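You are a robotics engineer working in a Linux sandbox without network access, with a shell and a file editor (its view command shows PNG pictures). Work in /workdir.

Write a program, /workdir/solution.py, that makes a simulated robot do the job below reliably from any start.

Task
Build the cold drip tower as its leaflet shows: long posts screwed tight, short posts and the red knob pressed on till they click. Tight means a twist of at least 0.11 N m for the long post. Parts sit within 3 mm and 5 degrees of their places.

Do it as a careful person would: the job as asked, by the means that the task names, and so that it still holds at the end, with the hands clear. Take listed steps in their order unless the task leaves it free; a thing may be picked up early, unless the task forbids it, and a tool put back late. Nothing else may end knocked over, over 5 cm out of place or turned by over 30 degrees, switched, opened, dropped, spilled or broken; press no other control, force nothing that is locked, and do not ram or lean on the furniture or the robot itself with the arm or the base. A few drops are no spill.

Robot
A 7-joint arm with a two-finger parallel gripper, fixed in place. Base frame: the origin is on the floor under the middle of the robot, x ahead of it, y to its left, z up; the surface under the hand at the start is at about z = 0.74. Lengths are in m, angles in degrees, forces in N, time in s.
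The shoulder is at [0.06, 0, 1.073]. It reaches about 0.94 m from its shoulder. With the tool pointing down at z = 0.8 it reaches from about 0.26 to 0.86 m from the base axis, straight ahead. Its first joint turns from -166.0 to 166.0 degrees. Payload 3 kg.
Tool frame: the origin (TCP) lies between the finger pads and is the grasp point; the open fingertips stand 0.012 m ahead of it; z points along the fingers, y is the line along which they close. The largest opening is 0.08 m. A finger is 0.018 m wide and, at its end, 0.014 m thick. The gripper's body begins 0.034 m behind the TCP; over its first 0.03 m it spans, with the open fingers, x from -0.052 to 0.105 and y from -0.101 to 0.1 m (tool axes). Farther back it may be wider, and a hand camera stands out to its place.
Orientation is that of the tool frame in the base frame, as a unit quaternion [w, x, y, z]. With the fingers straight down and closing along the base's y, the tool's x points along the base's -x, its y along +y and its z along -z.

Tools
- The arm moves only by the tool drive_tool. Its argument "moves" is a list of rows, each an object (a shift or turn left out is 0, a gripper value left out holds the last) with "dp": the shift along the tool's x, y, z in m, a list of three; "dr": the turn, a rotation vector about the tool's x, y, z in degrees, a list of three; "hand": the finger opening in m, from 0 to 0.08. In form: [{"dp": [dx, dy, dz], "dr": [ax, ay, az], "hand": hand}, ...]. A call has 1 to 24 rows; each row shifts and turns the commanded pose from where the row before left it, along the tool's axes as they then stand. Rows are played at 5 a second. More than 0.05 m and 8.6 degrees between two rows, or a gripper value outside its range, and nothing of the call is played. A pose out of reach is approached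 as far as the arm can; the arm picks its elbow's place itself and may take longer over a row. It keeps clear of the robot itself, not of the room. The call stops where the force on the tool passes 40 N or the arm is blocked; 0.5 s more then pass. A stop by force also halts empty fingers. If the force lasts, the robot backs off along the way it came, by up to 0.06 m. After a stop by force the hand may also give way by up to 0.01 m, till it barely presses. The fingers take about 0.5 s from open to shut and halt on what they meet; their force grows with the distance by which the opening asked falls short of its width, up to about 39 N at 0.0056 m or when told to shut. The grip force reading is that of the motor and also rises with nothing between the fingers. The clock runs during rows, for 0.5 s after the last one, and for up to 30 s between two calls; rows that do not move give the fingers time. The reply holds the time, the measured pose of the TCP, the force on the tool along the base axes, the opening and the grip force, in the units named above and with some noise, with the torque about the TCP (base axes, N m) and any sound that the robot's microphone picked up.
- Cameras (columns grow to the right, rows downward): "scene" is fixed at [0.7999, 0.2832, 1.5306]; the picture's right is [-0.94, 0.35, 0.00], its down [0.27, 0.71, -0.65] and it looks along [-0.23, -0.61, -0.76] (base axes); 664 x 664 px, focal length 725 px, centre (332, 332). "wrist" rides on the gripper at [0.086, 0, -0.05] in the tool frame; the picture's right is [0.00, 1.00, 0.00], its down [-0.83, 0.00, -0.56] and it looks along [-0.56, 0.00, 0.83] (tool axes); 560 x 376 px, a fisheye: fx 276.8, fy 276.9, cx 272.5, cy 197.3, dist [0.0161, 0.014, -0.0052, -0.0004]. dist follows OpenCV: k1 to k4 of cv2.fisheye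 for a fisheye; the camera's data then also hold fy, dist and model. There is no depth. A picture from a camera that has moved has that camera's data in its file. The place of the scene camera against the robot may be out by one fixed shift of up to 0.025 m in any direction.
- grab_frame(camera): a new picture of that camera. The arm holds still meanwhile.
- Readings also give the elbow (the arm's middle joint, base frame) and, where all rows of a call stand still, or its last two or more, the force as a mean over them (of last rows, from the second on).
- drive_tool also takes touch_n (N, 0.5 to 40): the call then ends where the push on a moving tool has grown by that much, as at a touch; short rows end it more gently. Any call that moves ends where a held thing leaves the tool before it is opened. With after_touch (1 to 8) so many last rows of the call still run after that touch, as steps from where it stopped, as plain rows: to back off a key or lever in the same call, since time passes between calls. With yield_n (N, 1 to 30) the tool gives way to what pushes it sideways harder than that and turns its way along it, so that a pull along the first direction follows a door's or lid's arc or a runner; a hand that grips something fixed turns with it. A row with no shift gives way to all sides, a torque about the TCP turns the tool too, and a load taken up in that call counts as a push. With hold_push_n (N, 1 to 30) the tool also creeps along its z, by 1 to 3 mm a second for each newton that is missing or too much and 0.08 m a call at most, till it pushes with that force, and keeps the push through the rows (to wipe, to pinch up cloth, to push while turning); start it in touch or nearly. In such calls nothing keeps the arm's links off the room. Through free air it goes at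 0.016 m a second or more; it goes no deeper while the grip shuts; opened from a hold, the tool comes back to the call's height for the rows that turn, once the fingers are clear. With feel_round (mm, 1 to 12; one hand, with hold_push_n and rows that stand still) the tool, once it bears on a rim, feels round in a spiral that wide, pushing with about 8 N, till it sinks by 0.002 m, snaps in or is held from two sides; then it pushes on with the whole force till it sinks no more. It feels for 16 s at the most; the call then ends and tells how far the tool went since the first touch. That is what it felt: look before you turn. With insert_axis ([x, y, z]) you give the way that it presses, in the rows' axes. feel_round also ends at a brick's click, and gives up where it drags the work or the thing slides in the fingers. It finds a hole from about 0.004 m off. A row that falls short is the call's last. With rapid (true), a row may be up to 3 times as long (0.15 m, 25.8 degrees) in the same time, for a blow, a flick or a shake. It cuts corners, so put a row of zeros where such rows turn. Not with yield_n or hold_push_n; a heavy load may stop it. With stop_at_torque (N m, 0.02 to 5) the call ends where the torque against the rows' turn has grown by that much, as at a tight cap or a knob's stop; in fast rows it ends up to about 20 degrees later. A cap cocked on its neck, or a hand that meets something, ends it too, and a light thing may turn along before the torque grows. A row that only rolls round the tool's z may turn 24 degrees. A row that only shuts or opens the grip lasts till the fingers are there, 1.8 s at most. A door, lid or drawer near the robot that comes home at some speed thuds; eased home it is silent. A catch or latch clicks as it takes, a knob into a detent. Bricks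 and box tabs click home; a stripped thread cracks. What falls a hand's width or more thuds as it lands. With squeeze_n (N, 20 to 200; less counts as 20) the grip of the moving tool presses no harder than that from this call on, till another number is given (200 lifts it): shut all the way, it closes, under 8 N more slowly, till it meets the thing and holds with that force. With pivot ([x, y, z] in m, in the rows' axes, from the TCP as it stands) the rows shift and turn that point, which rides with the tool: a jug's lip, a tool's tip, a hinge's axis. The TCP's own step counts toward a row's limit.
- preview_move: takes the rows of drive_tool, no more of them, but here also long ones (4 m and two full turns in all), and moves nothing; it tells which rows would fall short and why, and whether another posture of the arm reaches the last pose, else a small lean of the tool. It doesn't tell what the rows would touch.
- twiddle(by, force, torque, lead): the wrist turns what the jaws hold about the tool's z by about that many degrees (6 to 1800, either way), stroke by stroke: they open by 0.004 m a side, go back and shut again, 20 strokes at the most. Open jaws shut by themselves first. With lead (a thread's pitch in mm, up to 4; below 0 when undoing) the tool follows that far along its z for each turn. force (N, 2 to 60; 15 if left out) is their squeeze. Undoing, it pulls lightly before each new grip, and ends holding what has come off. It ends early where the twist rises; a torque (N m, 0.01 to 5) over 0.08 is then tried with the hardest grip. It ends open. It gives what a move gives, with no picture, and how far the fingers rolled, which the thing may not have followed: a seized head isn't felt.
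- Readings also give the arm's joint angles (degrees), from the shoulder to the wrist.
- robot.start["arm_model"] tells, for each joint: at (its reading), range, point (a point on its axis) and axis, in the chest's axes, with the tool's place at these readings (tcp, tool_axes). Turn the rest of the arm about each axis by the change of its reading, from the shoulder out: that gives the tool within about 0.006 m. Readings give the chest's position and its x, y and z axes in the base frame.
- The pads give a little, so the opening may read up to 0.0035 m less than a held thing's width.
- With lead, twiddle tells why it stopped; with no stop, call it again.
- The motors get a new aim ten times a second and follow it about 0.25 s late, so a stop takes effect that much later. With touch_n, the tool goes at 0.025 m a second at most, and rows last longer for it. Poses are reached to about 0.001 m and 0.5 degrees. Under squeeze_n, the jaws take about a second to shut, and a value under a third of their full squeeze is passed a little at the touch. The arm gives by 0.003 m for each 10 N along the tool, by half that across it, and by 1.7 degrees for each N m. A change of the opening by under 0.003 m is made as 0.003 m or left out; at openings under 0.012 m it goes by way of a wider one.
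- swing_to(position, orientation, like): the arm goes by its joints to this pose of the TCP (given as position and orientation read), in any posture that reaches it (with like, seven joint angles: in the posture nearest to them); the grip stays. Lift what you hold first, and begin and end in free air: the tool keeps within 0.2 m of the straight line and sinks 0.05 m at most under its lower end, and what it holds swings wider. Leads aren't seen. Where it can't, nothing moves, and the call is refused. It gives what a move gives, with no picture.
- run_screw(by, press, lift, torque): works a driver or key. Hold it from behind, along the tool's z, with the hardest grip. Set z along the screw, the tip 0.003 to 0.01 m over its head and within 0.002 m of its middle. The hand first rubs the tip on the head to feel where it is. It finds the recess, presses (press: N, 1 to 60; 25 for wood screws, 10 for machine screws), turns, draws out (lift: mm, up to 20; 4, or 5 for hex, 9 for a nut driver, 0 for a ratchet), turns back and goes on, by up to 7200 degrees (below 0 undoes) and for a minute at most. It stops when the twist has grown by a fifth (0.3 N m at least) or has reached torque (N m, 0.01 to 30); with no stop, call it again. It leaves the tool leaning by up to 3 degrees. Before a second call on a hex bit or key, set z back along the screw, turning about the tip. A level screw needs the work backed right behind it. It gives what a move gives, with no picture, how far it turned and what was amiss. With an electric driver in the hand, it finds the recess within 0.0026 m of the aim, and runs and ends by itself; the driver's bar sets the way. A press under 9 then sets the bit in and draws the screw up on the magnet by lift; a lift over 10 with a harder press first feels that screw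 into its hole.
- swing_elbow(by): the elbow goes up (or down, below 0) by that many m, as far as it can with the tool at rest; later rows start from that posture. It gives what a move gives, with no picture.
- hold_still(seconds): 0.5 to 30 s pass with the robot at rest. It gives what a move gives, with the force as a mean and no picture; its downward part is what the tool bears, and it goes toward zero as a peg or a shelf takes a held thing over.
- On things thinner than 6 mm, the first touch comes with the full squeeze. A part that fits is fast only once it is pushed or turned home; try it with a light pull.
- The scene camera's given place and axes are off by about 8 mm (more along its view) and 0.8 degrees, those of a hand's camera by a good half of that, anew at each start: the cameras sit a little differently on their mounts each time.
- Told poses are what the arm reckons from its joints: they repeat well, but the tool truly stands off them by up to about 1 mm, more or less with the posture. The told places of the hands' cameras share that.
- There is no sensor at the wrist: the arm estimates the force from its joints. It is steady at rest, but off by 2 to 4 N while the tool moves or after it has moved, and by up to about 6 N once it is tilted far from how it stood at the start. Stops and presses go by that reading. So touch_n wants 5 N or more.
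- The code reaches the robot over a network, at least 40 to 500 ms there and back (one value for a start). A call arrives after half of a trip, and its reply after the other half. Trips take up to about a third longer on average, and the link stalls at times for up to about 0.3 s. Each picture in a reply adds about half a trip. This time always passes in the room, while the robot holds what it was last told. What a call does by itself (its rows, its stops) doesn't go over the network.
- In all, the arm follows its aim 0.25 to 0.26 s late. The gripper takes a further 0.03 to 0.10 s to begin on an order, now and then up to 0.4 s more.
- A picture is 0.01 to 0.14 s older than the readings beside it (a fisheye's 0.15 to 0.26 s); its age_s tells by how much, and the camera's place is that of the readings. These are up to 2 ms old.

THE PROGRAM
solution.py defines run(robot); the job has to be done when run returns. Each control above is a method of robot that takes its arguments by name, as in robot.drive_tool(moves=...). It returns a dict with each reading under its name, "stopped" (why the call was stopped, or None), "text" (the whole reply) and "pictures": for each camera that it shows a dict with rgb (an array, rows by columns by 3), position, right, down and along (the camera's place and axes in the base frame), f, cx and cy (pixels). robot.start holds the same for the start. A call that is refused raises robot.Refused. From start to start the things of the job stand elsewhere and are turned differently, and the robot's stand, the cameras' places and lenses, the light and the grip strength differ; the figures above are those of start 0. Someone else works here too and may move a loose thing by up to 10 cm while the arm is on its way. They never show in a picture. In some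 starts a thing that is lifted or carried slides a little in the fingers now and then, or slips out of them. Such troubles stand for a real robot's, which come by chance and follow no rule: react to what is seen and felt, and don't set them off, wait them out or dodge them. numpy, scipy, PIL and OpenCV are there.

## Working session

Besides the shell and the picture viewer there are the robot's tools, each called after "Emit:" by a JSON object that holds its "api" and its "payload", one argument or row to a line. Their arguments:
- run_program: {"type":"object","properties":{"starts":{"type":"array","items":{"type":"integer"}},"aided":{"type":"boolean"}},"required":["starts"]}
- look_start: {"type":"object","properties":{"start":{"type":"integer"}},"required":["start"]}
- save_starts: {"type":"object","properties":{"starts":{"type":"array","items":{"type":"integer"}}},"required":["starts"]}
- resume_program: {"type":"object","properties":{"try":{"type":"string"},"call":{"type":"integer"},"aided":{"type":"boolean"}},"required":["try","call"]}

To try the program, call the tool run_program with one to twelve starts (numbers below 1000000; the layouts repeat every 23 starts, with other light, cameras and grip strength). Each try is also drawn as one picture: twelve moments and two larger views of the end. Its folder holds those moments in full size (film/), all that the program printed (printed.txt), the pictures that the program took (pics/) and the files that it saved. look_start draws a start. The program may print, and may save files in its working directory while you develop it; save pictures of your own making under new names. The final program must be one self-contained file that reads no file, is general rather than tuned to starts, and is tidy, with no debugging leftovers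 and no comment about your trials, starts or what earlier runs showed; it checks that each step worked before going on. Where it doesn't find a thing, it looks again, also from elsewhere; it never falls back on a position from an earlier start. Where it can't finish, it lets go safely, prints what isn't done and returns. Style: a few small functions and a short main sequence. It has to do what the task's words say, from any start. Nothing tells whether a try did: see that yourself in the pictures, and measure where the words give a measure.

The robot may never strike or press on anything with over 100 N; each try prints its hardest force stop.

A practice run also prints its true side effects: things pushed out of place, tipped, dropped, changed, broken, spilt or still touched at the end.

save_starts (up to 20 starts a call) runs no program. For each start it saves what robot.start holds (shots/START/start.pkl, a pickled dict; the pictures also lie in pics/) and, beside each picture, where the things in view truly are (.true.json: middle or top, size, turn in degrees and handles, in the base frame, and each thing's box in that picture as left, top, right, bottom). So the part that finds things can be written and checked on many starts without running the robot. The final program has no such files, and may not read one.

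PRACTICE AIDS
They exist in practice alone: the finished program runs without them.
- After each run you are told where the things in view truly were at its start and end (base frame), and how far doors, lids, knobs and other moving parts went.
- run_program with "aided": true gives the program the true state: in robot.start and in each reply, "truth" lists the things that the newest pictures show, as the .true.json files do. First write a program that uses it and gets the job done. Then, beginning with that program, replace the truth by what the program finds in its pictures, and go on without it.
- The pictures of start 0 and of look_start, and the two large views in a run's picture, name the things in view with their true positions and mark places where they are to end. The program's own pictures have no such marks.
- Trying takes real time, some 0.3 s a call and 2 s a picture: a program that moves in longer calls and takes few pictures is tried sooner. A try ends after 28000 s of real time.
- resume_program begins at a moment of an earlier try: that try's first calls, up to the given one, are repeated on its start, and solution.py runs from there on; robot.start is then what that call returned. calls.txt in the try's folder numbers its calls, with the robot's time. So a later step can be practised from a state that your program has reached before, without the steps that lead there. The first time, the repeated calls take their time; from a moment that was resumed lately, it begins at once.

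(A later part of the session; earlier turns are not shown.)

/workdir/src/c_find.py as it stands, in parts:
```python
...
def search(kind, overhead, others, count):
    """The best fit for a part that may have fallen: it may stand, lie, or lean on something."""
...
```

```bash
cd /workdir && n=$(grep -n TROUBLE runs/020_start1/log.txt | head -1 | cut -d: -f1); sed -n "$((n-14)),\$p" runs/020_start1/log.txt | cut -c1-190; grep -B12 -E "blocked" runs/020_start1/full.txt | grep -E "^#|joint angles|elbow|position|blocked" | cut -c1-160 | head -40
```

```text
  placed 0.75 [-0.1  0.1 -0.1] 0.17
== STATE call 302 short post real 676
take short post [  3.3 420.3 798.   45.    0.   -0. ] 53.21
    #304 t832 drive {'moves': 2} [479.9  24.5 857.3] F [0.1, -0.4, 0.1] w 36.8  
    view 88
  seen 0.78 [ 0.5  0.4 -0. ]
    #307 t837 drive {'moves': 10, 'touch_n': 7} [479.7  24.4 797.8] F [-0.3, 0.4, -0.5] w 36.8  
    view 89
  at [-0.4 -0.4 -0.2] 0.71 [ 0.1  0.1 -0. ]
    #309 t838 drive {'moves': 2} [479.7  24.5 797.8] F [-0.3, 0.5, -0.2] w 15.4  
    view 90
  shut 0.67 [ 0.1  0.4 -0. ]
bring [ 16.3 535.5 934.8  23.2  -0.3   0. ] 11.08
    #312 t841 drive {'moves': 16} [513.4  59.5 857.5] F [0.0, -1.8, -0.7] w 0.0  stopped in row 4: the held thing left the tool; the commanded pose is now the measured one
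  TROUBLE the arm did not get through (stopped in row 4: the held thing left the tool; the commanded pose is now the measured one)
    #313 t843 drive {'moves': 2} [513.5  59.5 857.3] F [-0.3, -2.2, -0.5] w 26.9  
    #316 t847 drive {'moves': 2} [513.4  59.7 917. ] F [-0.5, -1.6, -0.5] w 80.0  
    view 91
    #320 t856 swing {'by': 0.3} [503.5 -10.3 922.5] F [-0.2, -0.4, 0.3] w 80.0  
    view 92
    view 93
  AGAIN short post [0.71, 0.0] (array([637. ,  44. , 747.7]), 90)
    #326 t868 swing {'by': 0.3} [639.4  35.3 838.8] F [1.1, -0.9, -0.8] w 80.0  
    view 94
    #331 t878 swing {'by': 0.3} [651.8  33.5 837.2] F [-0.2, -1.9, -1.7] w 80.0  
    view 95
  CLOSER 0.59 [636.4  44.3 747.7] 90
== STATE call 333 short post real 710
take short post [  6.  514.2 798.   75.    0.   -0. ] 10.87
    #336 t888 drive {'moves': 2} [571.5  54.1 858.4] F [1.1, 0.0, -0.8] w 37.1  
    view 96
  seen 0.02 [-7.2 -6.  -0. ]
  NOTICED short post 0.06 [92.1 47.4  0. ]
    #338 t890 drive {'moves': 2} [571.5  54.1 858.4] F [1.0, 0.0, -0.7] w 79.7  
    view 97
    view 98
    view 99
  AGAIN short post [0.66, 0.01] (array([514.9,  97.6, 747.7]), 90)
    view 100
  CLOSER 0.71 [514.6  96.9 747.7] 90
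take short post [ 11.3 443.5 754.5  17.2 -15.3   4.7] 21.4
    #349 t918 drive {'moves': 2} [495.5  86.2 814.9] F [0.4, -1.5, -1.9] w 28.8  
    view 101
  seen 0.73 [ 1.2  0.5 -0. ]
    #352 t922 drive {'moves': 7, 'touch_n': 7} [496.   86.6 754.4] F [-1.9, -1.2, 2.8] w 28.8  
    view 102
  at [-0.1 -0.4 -0.1] 0.47 [-0.3  0.6  0.1]
    #354 t923 drive {'moves': 2} [495.9  86.5 754.4] F [-2.1, -0.5, 3.1] w 14.7  
    view 103
  shut 0.4 [-0.3  1.   0.1]
  spot room 61.91
bring [ -3.7 412.6 754.4 120.4   8.3  13.7] 58.73
    #359 t933 swing {'by': 0.3} [472.  -27.7 779.9] F [-0.2, -1.7, -0.4] w 14.7  
    view 104
  grip 0.35 0.35 0.2 [0.6 0.3 0.6]
    #363 t938 drive {'moves': 10, 'touch_n': 6.0} [471.8 -27.4 754.5] F [-0.7, -2.3, 0.5] w 14.7  stopped in row 8: the force on the tool changed by as much as was asked; the commanded pose 
  down [ 0.3 -0.3  0.7]
    #364 t939 drive {'moves': 2} [471.8 -27.4 754.5] F [-0.2, -2.2, -0.4] w 27.8  
    view 105
  set 0.88 [ 1.6 -0.3  0. ]
take short post [  0.2 396.5 754.5 -62.9  -7.4 -14.2] 28.32
    #370 t952 swing {'by': 0.3} [456.5   1.6 814.5] F [-0.4, -1.7, 0.8] w 27.8  
    #372 t955 drive {'moves': 2} [456.4   1.6 814.5] F [-0.4, -1.7, 0.8] w 27.8  
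    view 106
  seen 0.73 [ 0.7 -1.  -0. ]
    #375 t959 drive {'moves': 8, 'touch_n': 7} [456.3   0.8 754.4] F [-1.6, -0.6, 1.0] w 27.8  
    view 107
  at [-0.9  0.3 -0.1] 0.55 [-1.8 -0.   0.5]
    #377 t960 drive {'moves': 2} [456.3   0.8 754.4] F [-1.3, -0.5, 1.3] w 14.4  
    view 108
  shut 0.54 [-1.3 -0.   0.4]
  spot room 77.54
bring [ -5.  421.7 790.6  17.1  73.3 -16.8] 35.31
    #380 t967 drive {'moves': 23} [480.5 -35.5 817.3] F [-2.3, -4.4, 0.2] w 14.4  stopped in row 20: the arm was blocked; the commanded pose is now the measured one
  TROUBLE the arm did not get through (stopped in row 20: the arm was blocked; the commanded pose is now the measured one)
  spot room 77.54
bring [ -5.  421.7 790.6  17.1  73.3 -16.8] 35.31
    #382 t971 drive {'moves': 10} [482.2 -35.9 824.5] F [0.0, -2.0, 0.5] w 14.4  stopped in row 7: the arm was blocked (forearm on something outside); the commanded pose is now the measured 
  TROUBLE the arm did not get through (stopped in row 7: the arm was blocked (forearm on something outside); the commanded pose is now the measured one)
  spot room 77.54
bring [ -5.  421.7 790.6  17.1  73.3 -16.8] 35.31
    #384 t975 drive {'moves': 11} [482.5 -35.7 826.1] F [0.6, -2.2, 2.3] w 14.4  stopped in row 6: the arm was blocked (forearm on something outside); the commanded pose is now the measured 
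  TROUBLE the arm did not get through (stopped in row 6: the arm was blocked (forearm on something outside); the commanded pose is now the measured one)
  spot room 77.54
bring [ -5.  421.7 790.6  17.1  73.3 -16.8] 35.31
    #386 t980 drive {'moves': 11} [482.  -35.7 828.1] F [1.0, -2.3, 0.6] w 14.4  stopped in row 6: the arm was blocked (forearm on something outside); the commanded pose is now the measured 
  TROUBLE the arm did not get through (stopped in row 6: the arm was blocked (forearm on something outside); the commanded pose is now the measured one)
== STATE call 386 end real 796
    #387 t981 drive {'moves': 24, 'touch_n': 6.0} [487.2 -34.7 822.9] F [0.7, -1.8, 0.7] w 14.4  stopped in row 5: the arm was blocked (forearm on something outside); the commanded pose is n
    #388 t982 drive {'moves': 2} [486.5 -34.6 823. ] F [1.1, -1.9, 0.5] w 27.5  
    #392 t993 swing {'by': 0.3} [ 406.   132.8 1079.5] F [-0.2, -0.1, -1.0] w 27.5  
joint angles: [-143.7, -62.5, 133.5, 93.7, 20.9, 112.8, -25.8]
elbow: [0.342, 0.133, 1.169]
chest position: [0.0001, 0.0002, 1.0729]
stopped in row 20: the arm was blocked; the commanded pose is now the measured one
joint angles: [-143.5, -64.2, 132.1, 91.6, 21.3, 116.2, -28.3]
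elbow: [0.3451, 0.134, 1.161]
chest position: [-0.0001, 0.0001, 1.0729]
stopped in row 7: the arm was blocked (forearm on something outside); the commanded pose is now the measured one
joint angles: [-143.6, -64.6, 131.8, 91.1, 21.4, 117.0, -28.8]
elbow: [0.3449, 0.134, 1.1589]
chest position: [0.0, 0.0001, 1.0729]
stopped in row 6: the arm was blocked (forearm on something outside); the commanded pose is now the measured one
joint angles: [-143.5, -64.9, 131.5, 90.9, 21.5, 117.8, -29.5]
elbow: [0.3449, 0.1338, 1.1579]
chest position: [-0.0001, 0.0002, 1.0729]
stopped in row 6: the arm was blocked (forearm on something outside); the commanded pose is now the measured one
joint angles: [-143.9, -65.4, 131.5, 90.1, 22.5, 117.2, -29.4]
elbow: [0.3469, 0.1331, 1.155]
chest position: [0.0001, 0.0002, 1.0729]
stopped in row 5: the arm was blocked (forearm on something outside); the commanded pose is now the measured one
```

View /workdir/runs/020_start1/film.png

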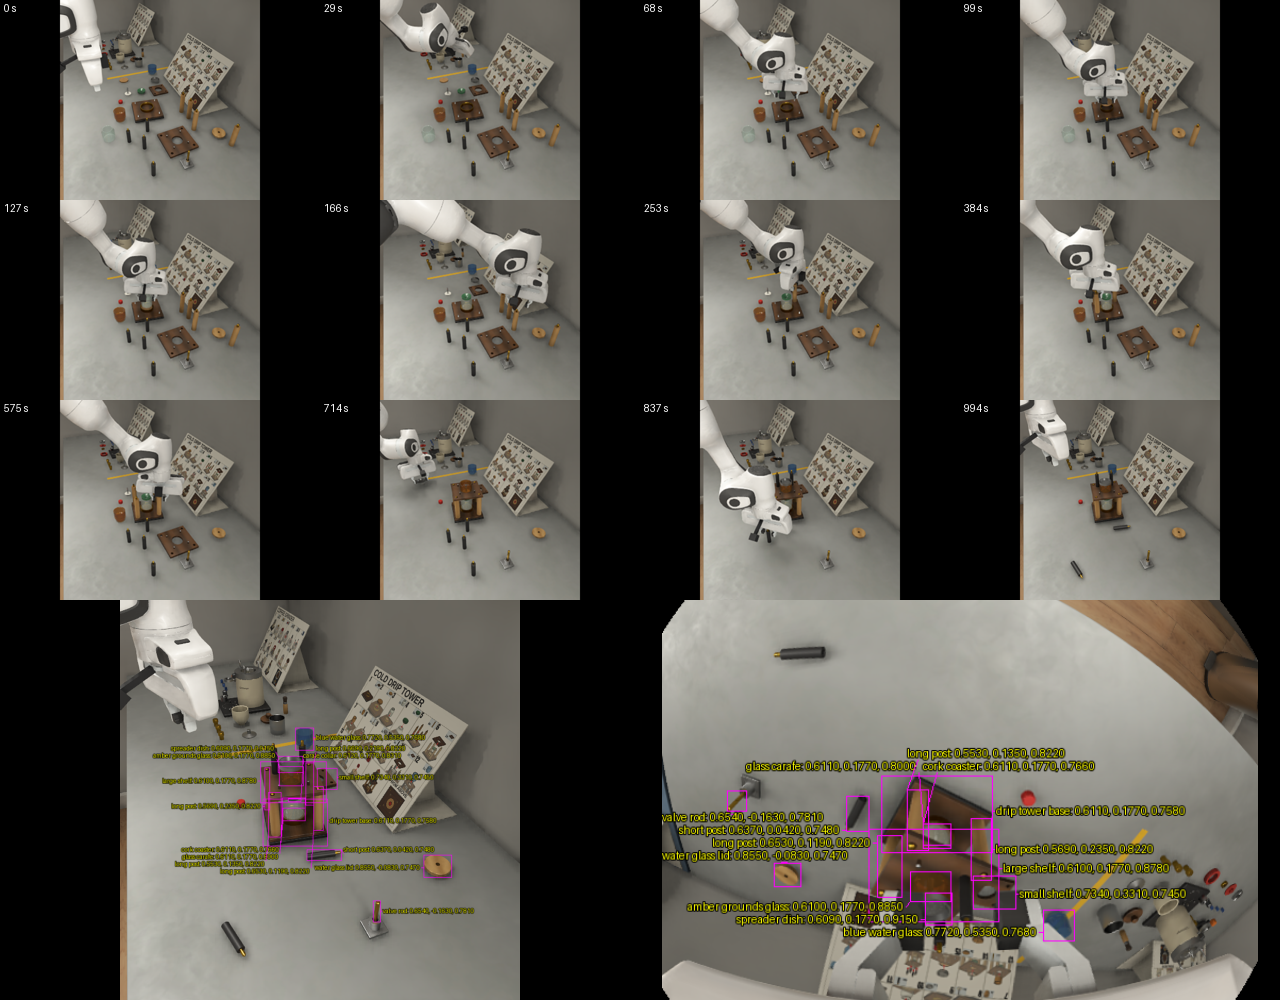

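```bash
cd /workdir && cat > dev/joints.py <<'E'
import sys,re
t=open(f'/workdir/runs/{sys.argv[1]}/full.txt').read()
a,b=int(sys.argv[2]),int(sys.argv[3])
for blk in t.split('\n# ')[1:]:
    n=int(blk.split()[0])
    if a<=n<=b:
        g=lambda k:(re.search(k+r': (.*)',blk) or [0,''])[1]
        print(n,blk.split()[1][:7],g('\nposition'),g('joint angles'),g('elbow'),g('wrist_force'),(re.search(r'(stopped|out of reach).*',blk) or [''])[0][:120])
E
python dev/joints.py 020_start1 316 381
```

```text
316 drive_t [0.5134, 0.0597, 0.917] [27.5, -0.5, -19.9, 145.2, -0.7, 35.2, -37.6] [0.1391, 0.01, 1.3899] [-0.5, -1.6, -0.5] 
317 drive_t [0.4434, 0.0503, 0.9227] [22.7, -12.8, -16.2, 157.7, -6.5, 34.8, 4.6] [0.0759, -0.0179, 1.399] [-0.4, 0.4, -1.0] 
319 drive_t [0.5035, -0.0103, 0.9225] [26.4, -3.7, -28.1, 147.5, -3.1, 35.8, -81.7] [0.124, -0.0121, 1.393] [-0.2, -0.5, 0.3] 
320 swing_e [0.5035, -0.0103, 0.9225] [26.4, -3.7, -28.1, 147.5, -3.1, 35.8, -81.7] [0.124, -0.0121, 1.393] [-0.2, -0.4, 0.3] out of reach, approached as far as the arm can: row 1
321 drive_t [0.5035, -0.0103, 0.9225] [26.4, -3.7, -28.1, 147.5, -3.1, 35.8, -81.7] [0.124, -0.0121, 1.393] [-0.4, -0.4, 0.3] 
323 drive_t [0.5843, 0.0561, 0.9229] [29.5, 9.6, -23.4, 131.4, 6.4, 39.7, -175.8] [0.1869, 0.034, 1.372] [0.4, -1.9, -2.2] 
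325 drive_t [0.6397, 0.0349, 0.8389] [30.3, 29.1, -26.5, 119.9, 22.0, 35.6, -115.9] [0.2671, 0.0781, 1.313] [0.7, -1.6, -0.4] 
326 swing_e [0.6394, 0.0353, 0.8388] [19.8, 27.0, -16.0, 120.4, 13.0, 34.1, -109.9] [0.269, 0.0508, 1.318] [1.1, -0.9, -0.8] out of reach, approached as far as the arm can: row 1
327 drive_t [0.6394, 0.0349, 0.8388] [19.8, 27.0, -16.1, 120.5, 13.1, 34.1, -110.0] [0.269, 0.051, 1.319] [1.3, -1.2, -1.0] 
329 drive_t [0.6517, 0.0332, 0.8376] [29.2, 38.2, -31.9, 104.2, 33.3, 61.7, 15.6] [0.3, 0.084, 1.2779] [-0.5, -2.8, -0.5] 
330 drive_t [0.6521, 0.034, 0.8373] [29.1, 38.1, -31.7, 104.4, 33.7, 61.5, 15.2] [0.3, 0.084, 1.2779] [0.0, -1.6, -0.2] 
331 swing_e [0.6518, 0.0335, 0.8372] [4.7, 33.1, -4.3, 105.8, 15.3, 55.9, 26.4] [0.3008, 0.0129, 1.2929] [-0.2, -1.9, -1.7] out of reach, approached as far as the arm can: row 1
332 drive_t [0.6517, 0.0338, 0.8371] [4.7, 33.2, -4.3, 105.7, 15.2, 56.0, 26.0] [0.3009, 0.014, 1.293] [-0.1, -1.2, -2.3] 
334 drive_t [0.5706, 0.0544, 0.8583] [-1.8, 15.3, 7.6, 134.8, -4.1, 30.2, -71.8] [0.2219, 0.006, 1.3559] [0.6, -1.2, -1.1] 
335 drive_t [0.5714, 0.054, 0.8584] [-2.0, 15.4, 7.6, 134.6, -4.1, 30.3, -72.3] [0.223, 0.005, 1.3559] [0.9, 0.1, -0.7] 
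336 drive_t [0.5715, 0.0541, 0.8584] [-2.0, 15.4, 7.6, 134.6, -4.1, 30.3, -72.3] [0.223, 0.005, 1.3559] [1.1, 0.0, -0.8] 
338 drive_t [0.5715, 0.0541, 0.8584] [-2.0, 15.4, 7.6, 134.6, -4.1, 30.3, -72.3] [0.223, 0.005, 1.3559] [1.0, 0.0, -0.7] 
339 drive_t [0.5006, 0.0456, 0.9218] [1.1, -3.2, 4.9, 147.6, 0.2, 35.6, -0.2] [0.124, 0.0081, 1.393] [0.2, -0.5, -0.5] 
341 drive_t [0.5608, -0.0158, 0.9222] [-3.5, 5.2, 1.7, 136.6, 0.2, 38.2, -83.0] [0.1709, -0.0038, 1.38] [-0.9, -0.1, 0.7] 
343 drive_t [0.6415, 0.0486, 0.9228] [-7.9, 17.4, 13.0, 119.4, -6.0, 43.8, -167.0] [0.232, -0.005, 1.351] [-1.7, -2.5, -0.2] 
345 drive_t [0.4969, 0.0969, 0.8375] [1.7, 12.0, 0.9, 150.8, -60.8, 0.2, -119.0] [0.2061, 0.006, 1.365] [-1.3, 0.0, 0.4] 
347 drive_t [0.4944, 0.0864, 0.8716] [-10.9, 3.6, 25.2, 156.6, 24.8, 5.2, -38.2] [0.1589, 0.0169, 1.3839] [-0.5, -1.2, -1.8] 
348 drive_t [0.4955, 0.0862, 0.8148] [-11.4, 16.3, 24.1, 155.1, 18.8, -5.6, -35.9] [0.2243, 0.0011, 1.3549] [0.2, -1.3, -1.9] 
349 drive_t [0.4955, 0.0862, 0.8149] [-11.4, 16.3, 24.1, 155.1, 18.8, -5.6, -35.9] [0.2243, 0.0011, 1.3549] [0.4, -1.5, -1.9] 
351 drive_t [0.4964, 0.0874, 0.7793] [-9.2, 23.9, 21.6, 152.9, 18.0, -11.2, -36.5] [0.2608, -0.002, 1.3309] [-0.7, -0.7, -0.8] 
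352 drive_t [0.496, 0.0866, 0.7544] [-8.5, 29.2, 20.4, 151.3, 17.3, -14.8, -37.0] [0.2841, -0.004, 1.3112] [-1.9, -1.2, 2.8] 
354 drive_t [0.4959, 0.0865, 0.7544] [-8.4, 29.2, 20.3, 151.3, 17.4, -14.9, -37.0] [0.2841, -0.004, 1.3112] [-2.1, -0.5, 3.1] 
356 drive_t [0.4947, 0.0863, 0.7984] [-10.1, 19.6, 22.6, 154.4, 17.7, -8.3, -35.4] [0.2411, 0.0001, 1.345] [-0.9, -0.6, -2.1] 
357 drive_t [0.4725, -0.0262, 0.7801] [-45.4, 23.1, 34.6, 146.4, -1.4, 24.3, -127.6] [0.2241, -0.0998, 1.3372] [-0.2, -2.5, -0.3] 
358 drive_t [0.4722, -0.0273, 0.7802] [-45.5, 23.3, 34.6, 146.0, -1.6, 25.2, -128.1] [0.2248, -0.1011, 1.3362] [1.2, -2.2, 0.0] 
359 swing_e [0.472, -0.0277, 0.7799] [-33.2, 20.7, 24.5, 145.8, 10.1, 25.5, -136.4] [0.2311, -0.0713, 1.342] [-0.2, -1.7, -0.4] out of reach, approached as far as the arm can: row 1
360 drive_t [0.4715, -0.0263, 0.7794] [-33.1, 20.7, 24.6, 146.2, 9.8, 24.7, -136.7] [0.231, -0.07, 1.3419] [0.8, -3.4, -0.2] 
362 drive_t [0.4717, -0.0272, 0.7654] [-32.4, 23.3, 23.5, 145.5, 8.7, 22.9, -136.3] [0.2419, -0.076, 1.333] [0.4, -1.8, 0.0] 
363 drive_t [0.4718, -0.0274, 0.7545] [-31.9, 25.4, 22.7, 144.7, 7.8, 22.1, -136.0] [0.2502, -0.0809, 1.326] [-0.7, -2.3, 0.5] stopped in row 8: the force on the tool changed by as much as was asked; the commanded pose now lies on the row's line, 
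364 drive_t [0.4718, -0.0274, 0.7545] [-31.9, 25.4, 22.7, 144.7, 7.8, 22.1, -136.0] [0.2502, -0.0809, 1.326] [-0.2, -2.2, -0.4] 
365 drive_t [0.4715, -0.0271, 0.7789] [-33.5, 21.0, 24.8, 145.9, 9.4, 25.3, -136.4] [0.2321, -0.0721, 1.3411] [0.5, -2.1, -1.2] 
366 drive_t [0.471, -0.0268, 0.8144] [-35.4, 14.3, 27.4, 147.0, 12.4, 30.7, -137.6] [0.2039, -0.0549, 1.3609] [1.1, -2.8, -1.5] 
368 drive_t [0.4588, -0.0031, 0.9] [-50.0, -12.9, 54.9, 159.5, 0.9, 23.5, 37.2] [0.096, 0.0621, 1.3921] [-0.5, -2.0, -0.1] 
369 drive_t [0.4564, 0.0015, 0.8144] [-115.3, -18.2, 123.8, 159.6, -2.2, 5.3, 74.6] [0.1831, 0.1, 1.359] [-0.8, -1.3, 0.4] 
370 swing_e [0.4565, 0.0016, 0.8145] [-121.7, -15.9, 125.9, 158.9, -20.2, 6.1, 87.9] [0.1871, 0.0781, 1.364] [-0.4, -1.7, 0.8] out of reach, approached as far as the arm can: row 1
371 drive_t [0.4564, 0.0016, 0.8146] [-121.7, -15.8, 126.0, 158.9, -20.2, 6.1, 87.8] [0.1871, 0.0781, 1.364] [-0.5, -1.8, 1.0] 
372 drive_t [0.4564, 0.0016, 0.8145] [-121.7, -15.8, 126.0, 158.9, -20.2, 6.1, 87.8] [0.1871, 0.0781, 1.364] [-0.4, -1.7, 0.8] 
374 drive_t [0.4578, -0.0001, 0.7796] [-132.7, -23.3, 138.1, 157.5, -15.8, -0.9, 86.1] [0.2232, 0.0961, 1.3392] [-0.5, 1.3, 1.1] 
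375 drive_t [0.4563, 0.0008, 0.7544] [-137.2, -28.4, 143.5, 156.0, -14.7, -4.9, 86.8] [0.246, 0.1061, 1.3201] [-1.6, -0.6, 1.0] 
377 drive_t [0.4563, 0.0008, 0.7544] [-137.2, -28.4, 143.5, 156.0, -14.7, -4.9, 86.8] [0.246, 0.1061, 1.3201] [-1.3, -0.5, 1.3] 
379 drive_t [0.4563, 0.0008, 0.7991] [-126.4, -19.3, 131.7, 158.7, -15.8, 2.3, 85.1] [0.202, 0.0889, 1.3529] [-1.3, -1.1, -1.4] 
380 drive_t [0.4805, -0.0355, 0.8173] [-143.7, -62.5, 133.5, 93.7, 20.9, 112.8, -25.8] [0.342, 0.133, 1.169] [-2.3, -4.4, 0.2] stopped in row 20: the arm was blocked; the commanded pose is now the measured one
381 drive_t [0.4803, -0.0352, 0.888] [-140.1, -55.9, 128.6, 96.3, 17.2, 117.5, -27.3] [0.3241, 0.137, 1.207] [2.1, -0.2, 0.0] 
```

```bash
cd /workdir && n=$(grep -n TROUBLE runs/020_start102/log.txt | head -1 | cut -d: -f1); sed -n "$((n-8)),$((n+30))p" runs/020_start102/log.txt | cut -c1-190; grep -n -E "STATE|TROUBLE|CLEAR" runs/020_start102/log.txt | cut -c1-100
```

```text
    #41 t96 drive {'moves': 11, 'touch_n': 6.0} [520.7  -4.4 798.7] F [-0.8, 0.4, -0.1] w 15.3  stopped in row 9: the force on the tool changed by as much as was asked; the commanded pose no
  down [0.3 0.  0.3]
    #42 t97 drive {'moves': 2} [520.6  -4.4 798.7] F [-0.8, 0.5, -0.4] w 27.3  
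    view 16
  set 0.82 [ 0.4 -0.2 -0. ]
CLEAR lid
take lid [  6.6 838.5 759.5 148.4 -17.2 -10.3] -1.97
    #46 t107 drive {'moves': 24} [895.   98.9 834. ] F [0.4, -1.1, 0.7] w 27.3  stopped in row 24: the force on the tool passed its limit at 75 N (the readings are from after the stop); the 
  TROUBLE the arm did not get through (stopped in row 24: the force on the tool passed its limit at 75 N (the readings are from after the stop); the commanded pose is now the measured one)
    #47 t108 drive {'moves': 2} [894.1  98.4 834.1] F [-1.0, -1.0, 1.3] w 35.4  
CLEAR lid
take lid [  6.6 838.5 759.5 148.4 -17.2 -10.3] -1.97
  TROUBLE the arm did not get through (out of reach)
    #51 t116 drive {'moves': 2} [894.5  98.4 828.3] F [-18.8, -2.6, 25.1] w 43.4  
take coaster [ 13.2 724.3 755.8  30.    0.   -0. ] 11.6
    #55 t126 drive {'moves': 2} [764.5 165.8 814.5] F [0.2, 0.1, 0.8] w 76.4  
    view 17
  seen 0.58 [-0.5  0.4 -0. ]
    #58 t129 drive {'moves': 7, 'touch_n': 7} [765.  166.5 756.1] F [-0.9, 0.7, 1.2] w 76.4  
    view 18
  at [0.4 0.3 0.3] 0.57 [-0.9 -0.4  0. ]
    #60 t130 drive {'moves': 2} [765.  166.6 756.2] F [-0.9, 0.8, 1.2] w 53.3  
    view 19
  shut 0.57 [-1.   0.5  0. ]
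bring [ 20.5 589.3 778.2  50.4  -0.1  -0.1] 55.31
    view 20
  grip 0.58 0.58 0.58 [-0.3  0.2  0.5]
  tower 0.55 [0.2 0.5] 0.04
    #66 t139 drive {'moves': 16, 'touch_n': 6} [613.2 206.8 788.3] F [0.1, -0.9, 1.3] w 53.3  stopped in row 9: the force on the tool changed by as much as was asked; the commanded pose now 
  down [ 0.8 -0.2 10.6]
    #67 t141 drive {'moves': 2} [612.6 206.5 788.1] F [-0.3, -0.2, 0.2] w 66.3  
    view 21
  tower 0.57 [-0.3 -0.3] 0.02
  placed 0.69 [ 0.8  0.4 -0.4] 0.66
== STATE call 70 carafe real 131
take carafe [ 32.3 440.7 782.   45.    0.   -0. ] 55.68
    #72 t149 drive {'moves': 2} [432.1 235.1 841.9] F [0.5, -1.6, 0.5] w 76.2  
    view 22
  seen 0.37 [ 0.6  0.4 -0. ]
17:== STATE call 28 coaster real 84
18:CLEAR short post
38:CLEAR lid
41:  TROUBLE the arm did not get through (stopped in row 24: the force on the tool passed its limit 
43:CLEAR lid
45:  TROUBLE the arm did not get through (out of reach)
67:== STATE call 70 carafe real 131
88:== STATE call 87 collar real 149
110:== STATE call 104 long post real 167
111:CLEAR lid
114:  TROUBLE the arm did not get through (stopped in row 21: the force on the tool passed its limit
116:CLEAR lid
119:  TROUBLE the arm did not get through (stopped in row 12: the force on the tool passed its limit
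143:== STATE call 129 long post real 246
166:== STATE call 148 long post real 316
189:== STATE call 167 long post real 389
212:== STATE call 185 large shelf real 460
213:CLEAR lid
215:  TROUBLE the arm did not get through (out of reach)
217:CLEAR lid
220:  TROUBLE the arm did not get through (stopped in row 12: the force on the tool passed its limit
244:== STATE call 214 amber glass real 500
267:== STATE call 233 filter real 529
289:== STATE call 250 spreader real 554
333:== STATE call 292 short post real 603
334:CLEAR lid
337:  TROUBLE the arm did not get through (stopped in row 22: the force on the tool passed its limit
339:CLEAR lid
342:  TROUBLE the arm did not get through (stopped in row 2: the force on the tool passed its limit 
365:== STATE call 317 short post real 642
387:== STATE call 335 short post real 672
409:== STATE call 353 short post real 702
431:== STATE call 371 small shelf real 735
471:== STATE call 406 blue glass real 778
492:== STATE call 425 rod real 808
514:== STATE call 443 lid real 844
517:  TROUBLE the arm did not get through (stopped in row 24: the force on the tool passed its limit
519:== STATE call 446 lid real 849
522:  TROUBLE the arm did not get through (stopped in row 13: the force on the tool passed its limit
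524:== STATE call 449 lid real 852
527:  TROUBLE the arm did not get through (stopped in row 12: the force on the tool passed its limit
529:== STATE call 452 lid real 856
532:  TROUBLE the arm did not get through (stopped in row 14: the force on the tool passed its limit
534:== STATE call 455 lid real 859
537:  TROUBLE the arm did not get through (stopped in row 14: the force on the tool passed its limit
539:== STATE call 458 lid real 863
556:  TROUBLE the lid does not stay where it was seen
558:== STATE call 472 lid real 877
575:  TROUBLE the lid does not stay where it was seen
577:== STATE call 486 lid real 889
578:== STATE call 486 end real 889
```

View /workdir/runs/020_start102/film.png

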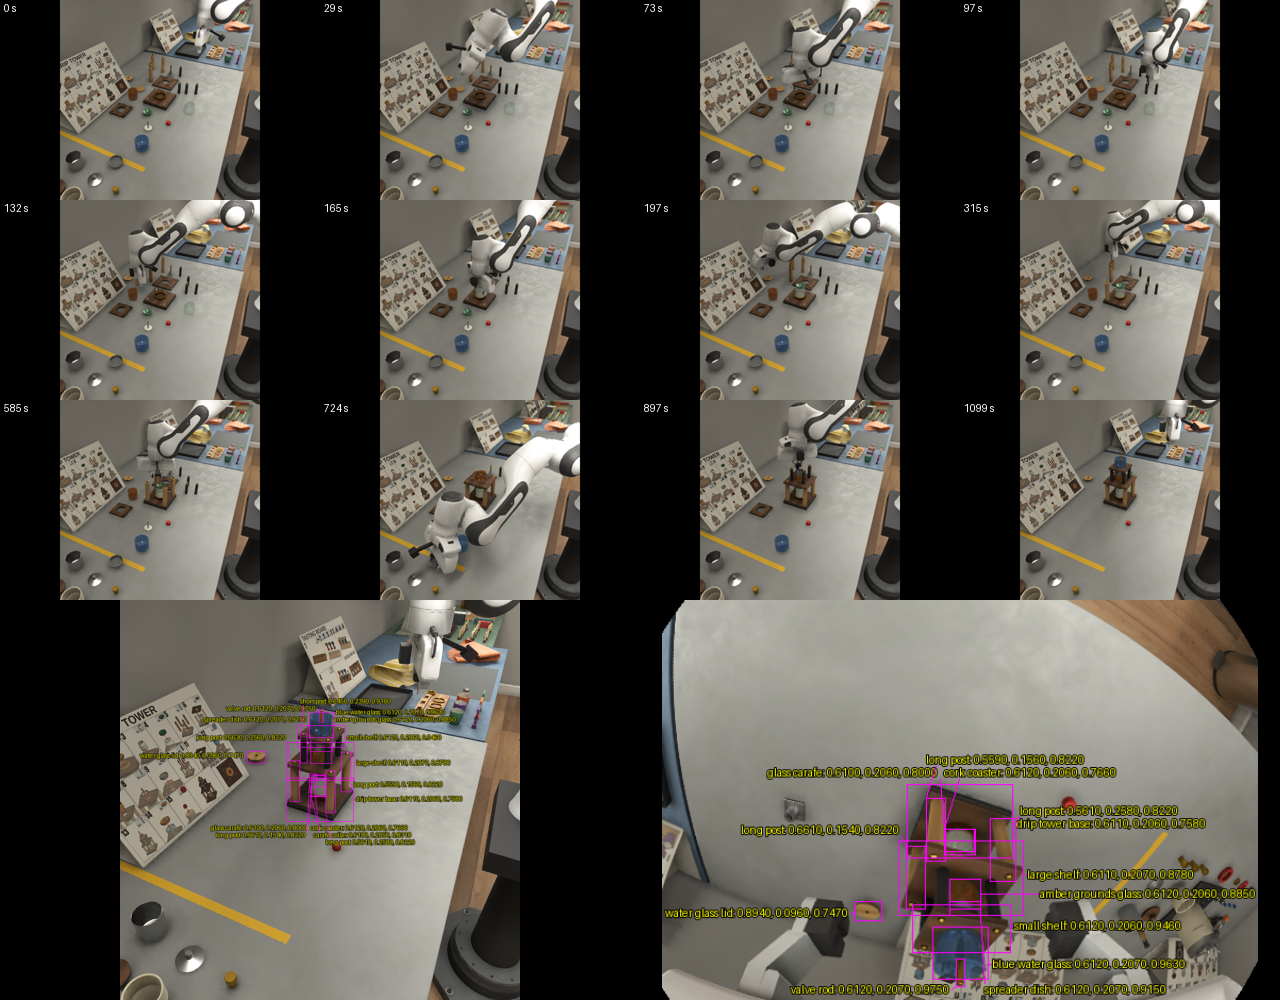

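```bash
cd /workdir && cat dev/why.py dev/common.py dev/v.py; python dev/joints.py 020_start102 45 52;  python dev/joints.py 020_start102 443 475; sed -n 539,575p runs/020_start102/log.txt | cut -c1-150
```

```text
"""why.py state kind: why no grasp"""
from common import *
b=fake_bench(sys.argv[1])
for p in [t for t in b.loose if t.kind==sys.argv[2]]:
    print(p.pos,length(p.pos[:2]-SHOULDER[:2]), 'leaflet local', (p.pos-b.fixed[2].pos)@b.fixed[2].rot, b.fixed[0].solids[0].hy)
    pts=hand_points(opening_for(p)); rows=[]
    for g in grasp_poses(p,TILTS):
        w=stretch(g)
        if w<722:
            gaps={getattr(o,'kind','clutter')+str(i):min(clearance([raised(g,by) for by in (0,30,70,130)],pts,[o])) for i,o in enumerate(b.obstacles(p))}
            rows.append((-min(gaps.values()),str(to_coordinates(g)[3:].round()),round(tilt_of(g)),round(w),round((pts@g.rot[2]).min()+g.pos[2]-TABLE),{k:round(v) for k,v in gaps.items() if v<10}))
    for r in sorted(rows,key=lambda r:r[0])[:9]: print(*r[1:])
import sys, glob, pickle, os, time
import numpy as np, cv2
sys.path.insert(0,'/workdir/dev')
np.set_printoptions(suppress=True, linewidth=170, precision=2)
for f in sorted(glob.glob('/workdir/src/[a-y]_*.py')): exec(compile(open(f).read(), f, 'exec'))
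NAMES={'drip tower base':'base','cork coaster':'coaster','glass carafe':'carafe','carafe collar':'collar','amber grounds glass':'amber glass','filter disc':'filter','spreader dish':'spreader','blue water glass':'blue glass','valve rod':'rod','water glass lid':'lid','valve knob':'knob'}
def truth_things(T):
    out=[]
    for t in T:
        k=NAMES.get(t['name'],t['name'])
        if k in SHAPES: out.append(Thing(k,np.r_[t['centre'][:2],t['foot_top_z'][0]]*1000,turn(UP*t['yaw'])))
    return out
def raw_views(d):
    vs=[]
    for f in sorted(glob.glob(d+'/0*.pkl')):
        r=pickle.load(open(f,'rb'))
        if 'wrist' not in r['pictures']: continue
        l=r['last']; w,x,y,z=l['orientation']
        v=View(r['pictures']['wrist'],np.array(l['position'])*1000,Rotation.from_quat([x,y,z,w]).as_matrix(),l['grip_width']*1000)
        v.truth=truth_things(r.get('truth',[])); n=f.split('/')[-1][4:-4].replace('_',' '); v.name=NAMES.get(n,n); vs.append(v)
    return vs
def old_views(d):
    vs=raw_views(d)
    if not os.path.exists(d+'/cal.npy'):
        import crop; crop.load(d)
    mount=(np.mean([(v.hand.pos-v.eye)@v.axes for v in vs],0),Rotation.from_matrix([v.axes.T@v.hand.rot for v in vs]).mean().as_matrix())
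    for v in vs: v.correct(np.load(d+'/cal.npy'))
    return vs
def overlay(v,things,others=(),size=330,focus=None,label='',gain=1.0):
    if focus is None: x0,y0,w,h=0,0,560,376; s=size/560
    else:
        uv=v.project(focus.world(np.vstack(focus.curves(v.eye,3)))); c=(uv.max(0)+uv.min(0))/2; w=h=min(560,max(40,(uv.max(0)-uv.min(0)).max()*1.25)); x0,y0=c-w/2; s=size/w
    im=cv2.warpAffine(v.rgb[:,:,::-1].copy(),np.array([[s,0,-x0*s],[0,s,-y0*s]],float),(size,int(round(h*s))),flags=cv2.INTER_CUBIC)
    im=np.clip(im*gain,0,255).astype('u1')
    for t in things:
        own,n=v.outline(t,[o for o in others if o is not t]) if t.kind!='hand' else (np.vstack(t.curves(v.eye,2)),0)
        for p in (v.project(t.world(own))-[x0,y0])*s: cv2.circle(im,(int(p[0]*16),int(p[1]*16)),10,(0,255,0) if t.kind!='collar' else (255,0,255),-1,cv2.LINE_AA,4)
    cv2.putText(im,label,(3,12),0,.42,(0,0,255),1)
    return im
def sheet(tiles,cols,path='/tmp/a.jpg'):
    h=max(t.shape[0] for t in tiles); tiles=[cv2.copyMakeBorder(t,0,h-t.shape[0],0,0,0) for t in tiles]
    while len(tiles)%cols: tiles.append(tiles[0]*0)
    cv2.imwrite(path,np.vstack([np.hstack(tiles[i:i+cols]) for i in range(0,len(tiles),cols)]))
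def dims(kind,obs):
    """obs: list of (thing, view, others). Regress radius/height corrections per curve."""
    t=obs[0][0]; labels=[f'ring r{r.r} z{r.z}' for r in t.rings]; cen=[(r.x,r.y,True) for r in t.rings]
    for s in t.solids:
        if s.round: labels+=[f'circ r{s.hx} z{s.z0}',f'circ r{s.hx} z{s.z1}',f'side r{s.hx}',f'side r{s.hx}']; cen+=[(s.x,s.y,True)]*4
        else: labels+=[f'sq {s.hx} z{s.z0}']*4+[f'sq {s.hx} z{s.z1}']*4; cen+=[(s.x,s.y,False)]*8
    cen=np.array(cen,float); rows={}
    for t,v,others in obs:
        own,n=v.outline(t,others,1.5)
        if not len(own): continue
        ids=v.ids; uv=v.project(t.world(own)); off,cl=v.edge_offsets(uv,n,3)
        rad=own[:,:2]-cen[ids,:2]; sq=np.sign(rad)*(abs(rad)>=abs(rad).max(1)[:,None]); rad=np.where(cen[ids,2:]>0,rad/length(rad)[:,None],sq)
        J=[((v.project(t.world(own+d*.1))-uv)*n).sum(1)*10 for d in (np.c_[rad,rad[:,0]*0],UP,np.c_[np.sign(cen[ids,:2]),rad[:,0]*0])]
        for i,r in zip(ids,np.c_[J[0],J[1],J[2],off,cl]): rows.setdefault(labels[i],[]).append(r)
    for l,r in rows.items():
        r=np.array(r); x=np.zeros(3)
        if len(r)<12: continue
        for it in range(15):
            w=r[:,4]/(1+((r[:,3]-r[:,:3]@x)/max(.4,2-it*.3))**2); x=np.linalg.solve(r[:,:3].T*w@r[:,:3]+np.eye(3)*.5,r[:,:3].T@(w*r[:,3]))
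        print(f'   {kind:12s} {l:18s} n={len(r):5d} dr={x[0]:5.2f} dz={x[1]:5.2f} dpos={x[2]:5.2f} support={np.mean(r[:,4]*np.exp(-(r[:,3]-r[:,:3]@x)**2)):.2f}')
def all_truth(vs):
    T=[]
    for v in vs[::-1]:
        for t in v.truth:
            if not any(length(t.pos-u.pos)<3 or (t.kind==u.kind and 'post' not in t.kind) for u in T): T.append(t)
    return T
def surveyed(d):
    vs=[v for v in raw_views(d) if v.name=='survey']; pairs=match_features(vs); e=error_from_features(vs,pairs)
    for v in vs: v.correct(e); del v.open_area
    return vs,pairs
def load_view(d,n):
    r=pickle.load(open(f'{d}/v{n:03d}.pk','rb'))
    pic=dict(rgb=cv2.imdecode(r['rgb'],1),f=r['focal'][0],fy=r['focal'][1],cx=r['centre'][0],cy=r['centre'][1],dist=r['lens'][:-1][::-1],position=r['eye']/1000,right=r['axes'][:,0],down=r['axes'][:,1],along=r['axes'][:,2])
    v=View(pic,*r['tool'],r['width'])
    for k in ('loose','tower','held'): setattr(v,k,[Thing(*t) for t in r[k]])
    if not v.tower:
        for e in pickle.load(open(sorted(glob.glob(d+'/s*.st'))[0],'rb'))['errors']: v.correct(e)
    return v
def rundir(a): return sorted(glob.glob(f'/workdir/runs/*{a}'))[-1]
def fake_bench(st):
    ns={}; exec(open('/workdir/dev/log.py').read(),globals()); globals()['log']=print
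    np.set_printoptions(suppress=True, linewidth=170, precision=2)
    b=Bench.__new__(Bench); b.arm=type('A',(),{})(); b.held=b.grip=None; load_state(b,pickle.load(open(st,'rb'))); return b
"""v.py run cols size view[r]... (r: raw, no overlay)"""
from common import *
d=rundir(sys.argv[1]); tiles=[]
for a in sys.argv[4:]:
    v=load_view(d,int(a.rstrip('r'))); T=v.loose+v.tower+v.held
    tiles.append(overlay(v,[] if 'r' in a else T,T,int(sys.argv[3]),label=a))
sheet(tiles,int(sys.argv[2]))
46 drive_t [0.895, 0.0989, 0.834] [2.9, 65.8, 8.9, 55.3, -24.4, 42.6, -136.0] [0.381, 0.029, 1.1279] [0.4, -1.1, 0.7] stopped in row 24: the force on the tool passed its limit at 75 N (the readings are from after the stop); the commanded 
47 drive_t [0.8941, 0.0984, 0.8341] [3.0, 65.8, 8.8, 55.0, -24.4, 43.4, -136.1] [0.381, 0.03, 1.1279] [-1.0, -1.0, 1.3] 
48 drive_t [0.8946, 0.0988, 0.9039] [2.4, 59.0, 10.1, 57.1, -23.7, 48.1, -137.3] [0.3722, 0.0279, 1.166] [-0.1, -1.1, 1.5] 
49 drive_t [0.8943, 0.0984, 0.8286] [2.1, 65.8, 9.6, 56.7, -25.0, 40.2, -135.8] [0.3808, 0.0261, 1.129] [-8.5, -0.6, 14.2] 
50 drive_t [0.8947, 0.0982, 0.8288] [2.3, 66.1, 9.5, 56.0, -25.2, 40.7, -136.4] [0.381, 0.0261, 1.1268] [-17.4, -0.5, 23.8] 
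51 drive_t [0.8945, 0.0984, 0.8283] [2.2, 66.1, 9.6, 56.2, -25.1, 40.5, -136.3] [0.381, 0.0261, 1.1268] [-18.8, -2.6, 25.1] 
52 drive_t [0.8963, 0.0981, 0.8799] [4.7, 64.7, 8.3, 49.2, -24.8, 53.6, -136.0] [0.378, 0.0381, 1.134] [0.8, 0.5, 0.9] 
444 drive_t [0.8943, 0.0957, 0.8377] [5.5, 65.6, 4.4, 54.3, -20.3, 44.2, -137.3] [0.3801, 0.0371, 1.1288] [-1.3, -1.3, 0.0] stopped in row 24: the force on the tool passed its limit at 40 N (the readings are from after the stop); the commanded 
445 drive_t [0.8943, 0.0957, 0.8365] [5.5, 65.8, 4.4, 54.0, -20.2, 44.5, -137.3] [0.38, 0.0369, 1.127] [-1.0, -1.6, 0.1] 
446 drive_t [0.8946, 0.0954, 0.9067] [5.0, 59.0, 5.6, 56.0, -19.8, 49.3, -138.6] [0.371, 0.035, 1.165] [0.9, 0.0, -1.3] 
447 drive_t [0.8935, 0.0971, 0.828] [4.5, 65.8, 5.7, 55.7, -21.1, 41.8, -137.2] [0.3799, 0.0338, 1.127] [0.6, -0.5, -1.5] stopped in row 13: the force on the tool passed its limit at 82 N (the readings are from after the stop); the commanded 
448 drive_t [0.8935, 0.0966, 0.828] [4.6, 65.9, 5.6, 55.5, -21.1, 42.1, -137.2] [0.3799, 0.0338, 1.127] [0.7, -0.5, -0.5] 
449 drive_t [0.8937, 0.0972, 0.898] [4.0, 58.8, 6.9, 58.0, -20.6, 46.7, -138.2] [0.3709, 0.032, 1.166] [1.1, -0.2, -1.0] 
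450 drive_t [0.8935, 0.0953, 0.8303] [4.7, 66.4, 6.0, 53.9, -22.3, 44.5, -136.2] [0.381, 0.0348, 1.1252] [-0.1, -1.7, 0.0] stopped in row 12: the force on the tool passed its limit at 81 N (the readings are from after the stop); the commanded 
451 drive_t [0.8936, 0.0954, 0.8324] [4.7, 66.2, 6.0, 53.9, -22.3, 44.6, -136.1] [0.3799, 0.0351, 1.1249] [0.4, -1.7, -0.2] 
452 drive_t [0.8938, 0.0956, 0.9021] [4.2, 59.4, 7.1, 56.0, -21.7, 49.3, -137.4] [0.3722, 0.033, 1.163] [-0.1, 0.0, -0.7] 
453 drive_t [0.8937, 0.0957, 0.8308] [4.2, 66.4, 6.7, 53.9, -23.0, 44.3, -136.4] [0.3809, 0.0331, 1.1249] [0.6, 1.0, -2.2] stopped in row 14: the force on the tool passed its limit at 43 N (the readings are from after the stop); the commanded 
454 drive_t [0.8935, 0.0962, 0.8303] [4.3, 66.4, 6.7, 53.9, -23.0, 44.4, -136.3] [0.3812, 0.034, 1.124] [0.6, 0.8, -2.3] 
455 drive_t [0.8936, 0.0962, 0.9001] [3.7, 59.5, 7.9, 56.2, -22.3, 49.1, -137.6] [0.3718, 0.0321, 1.1631] [1.6, -0.4, 0.2] 
456 drive_t [0.893, 0.0961, 0.8277] [3.9, 66.6, 7.3, 54.1, -23.6, 44.0, -136.1] [0.3809, 0.0328, 1.1231] [1.0, -0.2, -1.6] stopped in row 14: the force on the tool passed its limit at 40 N (the readings are from after the stop); the commanded 
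457 drive_t [0.8929, 0.0958, 0.8286] [4.0, 66.4, 7.2, 54.2, -23.6, 44.2, -136.1] [0.3811, 0.0329, 1.124] [0.5, -0.1, -2.2] 
458 drive_t [0.893, 0.0956, 0.8977] [3.3, 59.5, 8.4, 56.7, -23.0, 48.7, -137.3] [0.372, 0.0299, 1.163] [0.1, -1.2, -0.9] 
459 drive_t [0.8932, 0.0961, 0.82] [3.8, 67.6, 7.6, 53.3, -24.2, 44.0, -135.8] [0.3819, 0.032, 1.1179] [0.4, -2.0, 0.6] 
460 drive_t [0.8933, 0.0958, 0.8203] [3.9, 67.6, 7.5, 53.2, -24.2, 44.1, -135.5] [0.3821, 0.033, 1.1181] [-0.2, -1.1, 0.0] 
462 drive_t [0.893, 0.0968, 0.8196] [3.8, 67.7, 7.8, 53.2, -24.5, 44.1, -135.3] [0.3819, 0.033, 1.1171] [-0.1, -0.8, 1.1] 
463 drive_t [0.8931, 0.0968, 0.8198] [3.8, 67.7, 7.8, 53.2, -24.6, 44.1, -135.3] [0.3819, 0.033, 1.1171] [0.0, -0.8, 1.1] 
465 drive_t [0.8923, 0.0967, 0.8191] [3.5, 67.4, 8.1, 53.9, -25.0, 43.5, -135.5] [0.3819, 0.031, 1.1189] [0.4, -0.2, -0.2] 
466 drive_t [0.8924, 0.0966, 0.8192] [3.5, 67.4, 8.1, 53.9, -25.0, 43.5, -135.5] [0.3819, 0.031, 1.1189] [0.3, -0.2, -0.3] 
468 drive_t [0.893, 0.0959, 0.8198] [-0.6, 66.4, 13.0, 57.4, -25.0, 39.1, -151.7] [0.3818, 0.0151, 1.1258] [1.3, -1.0, 0.4] 
469 drive_t [0.8929, 0.096, 0.8198] [-0.6, 66.4, 13.0, 57.4, -25.0, 39.1, -151.7] [0.3818, 0.0159, 1.1258] [1.3, -1.0, 0.4] 
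471 drive_t [0.8929, 0.096, 0.8198] [-0.6, 66.4, 13.0, 57.4, -25.0, 39.1, -151.7] [0.3818, 0.0159, 1.1258] [1.3, -1.1, 0.4] 
472 drive_t [0.8933, 0.0964, 0.8889] [-1.5, 59.3, 14.6, 60.2, -24.1, 43.7, -152.5] [0.3729, 0.0129, 1.166] [2.3, 0.7, -0.3] 
473 drive_t [0.8929, 0.0958, 0.8203] [3.0, 67.7, 9.0, 53.4, -26.1, 44.2, -135.0] [0.3819, 0.03, 1.1178] [1.6, 0.0, 0.4] 
474 drive_t [0.893, 0.0958, 0.8205] [3.0, 67.7, 9.0, 53.4, -26.1, 44.2, -135.0] [0.3819, 0.03, 1.1178] [1.6, 0.2, 0.3] 
== STATE call 458 lid real 863
take lid [  6.6 838.5 759.5 148.4 -17.2 -10.3] -1.97
    #460 t1056 drive {'moves': 2} [893.3  95.8 820.3] F [-0.2, -1.1, 0.0] w 80.1  
    view 117
  seen 0.65 [-0.2 -0.2 -0. ]
take lid [  6.6 838.3 759.5 148.4 -17.2 -10.3] -1.99
    #463 t1060 drive {'moves': 2} [893.1  96.8 819.8] F [0.0, -0.8, 1.1] w 80.1  
    view 118
  seen 0.65 [ 0.1  0.3 -0. ]
take lid [  6.6 838.5 759.5 148.4 -17.2 -10.3] -1.94
    #466 t1064 drive {'moves': 2} [892.4  96.6 819.2] F [0.3, -0.2, -0.3] w 80.1  
    view 119
  seen 0.66 [ 0.  -0.2 -0. ]
take lid [  6.6 838.5 759.5 164.1 -19.3  -5.4] -1.69
    #469 t1069 drive {'moves': 2} [892.9  96.  819.8] F [1.3, -1.0, 0.4] w 80.1  
    view 120
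  seen 0.63 [ 0.2  0.1 -0. ]
  TROUBLE the lid does not stay where it was seen
    #471 t1070 drive {'moves': 2} [892.9  96.  819.8] F [1.3, -1.1, 0.4] w 80.1  
== STATE call 472 lid real 877
take lid [  6.6 838.7 759.5 148.4 -17.2 -10.3] -1.99
    #474 t1077 drive {'moves': 2} [893.   95.8 820.5] F [1.6, 0.2, 0.3] w 80.1  
    view 121
  seen 0.68 [-0.  -0.2 -0. ]
take lid [  6.6 838.6 759.5 148.4 -17.2 -10.3] -1.99
    #477 t1081 drive {'moves': 2} [893.3  95.8 819.4] F [1.3, -1.9, 0.9] w 80.1  
    view 122
  seen 0.65 [ 0.1  0.1 -0. ]
take lid [  6.6 838.7 759.5 148.4 -17.2 -10.3] -1.94
    #480 t1085 drive {'moves': 2} [893.   96.1 819.5] F [0.7, -0.9, 0.3] w 80.1  
    view 123
  seen 0.67 [-0.1  0.  -0. ]
take lid [  6.6 838.6 759.5 148.4 -17.2 -10.3] -2.0
    #483 t1089 drive {'moves': 2} [893.7  96.6 819.1] F [-0.9, 0.1, 0.5] w 80.1  
    view 124
  seen 0.63 [-0.2  0.1 -0. ]
  TROUBLE the lid does not stay where it was seen
```

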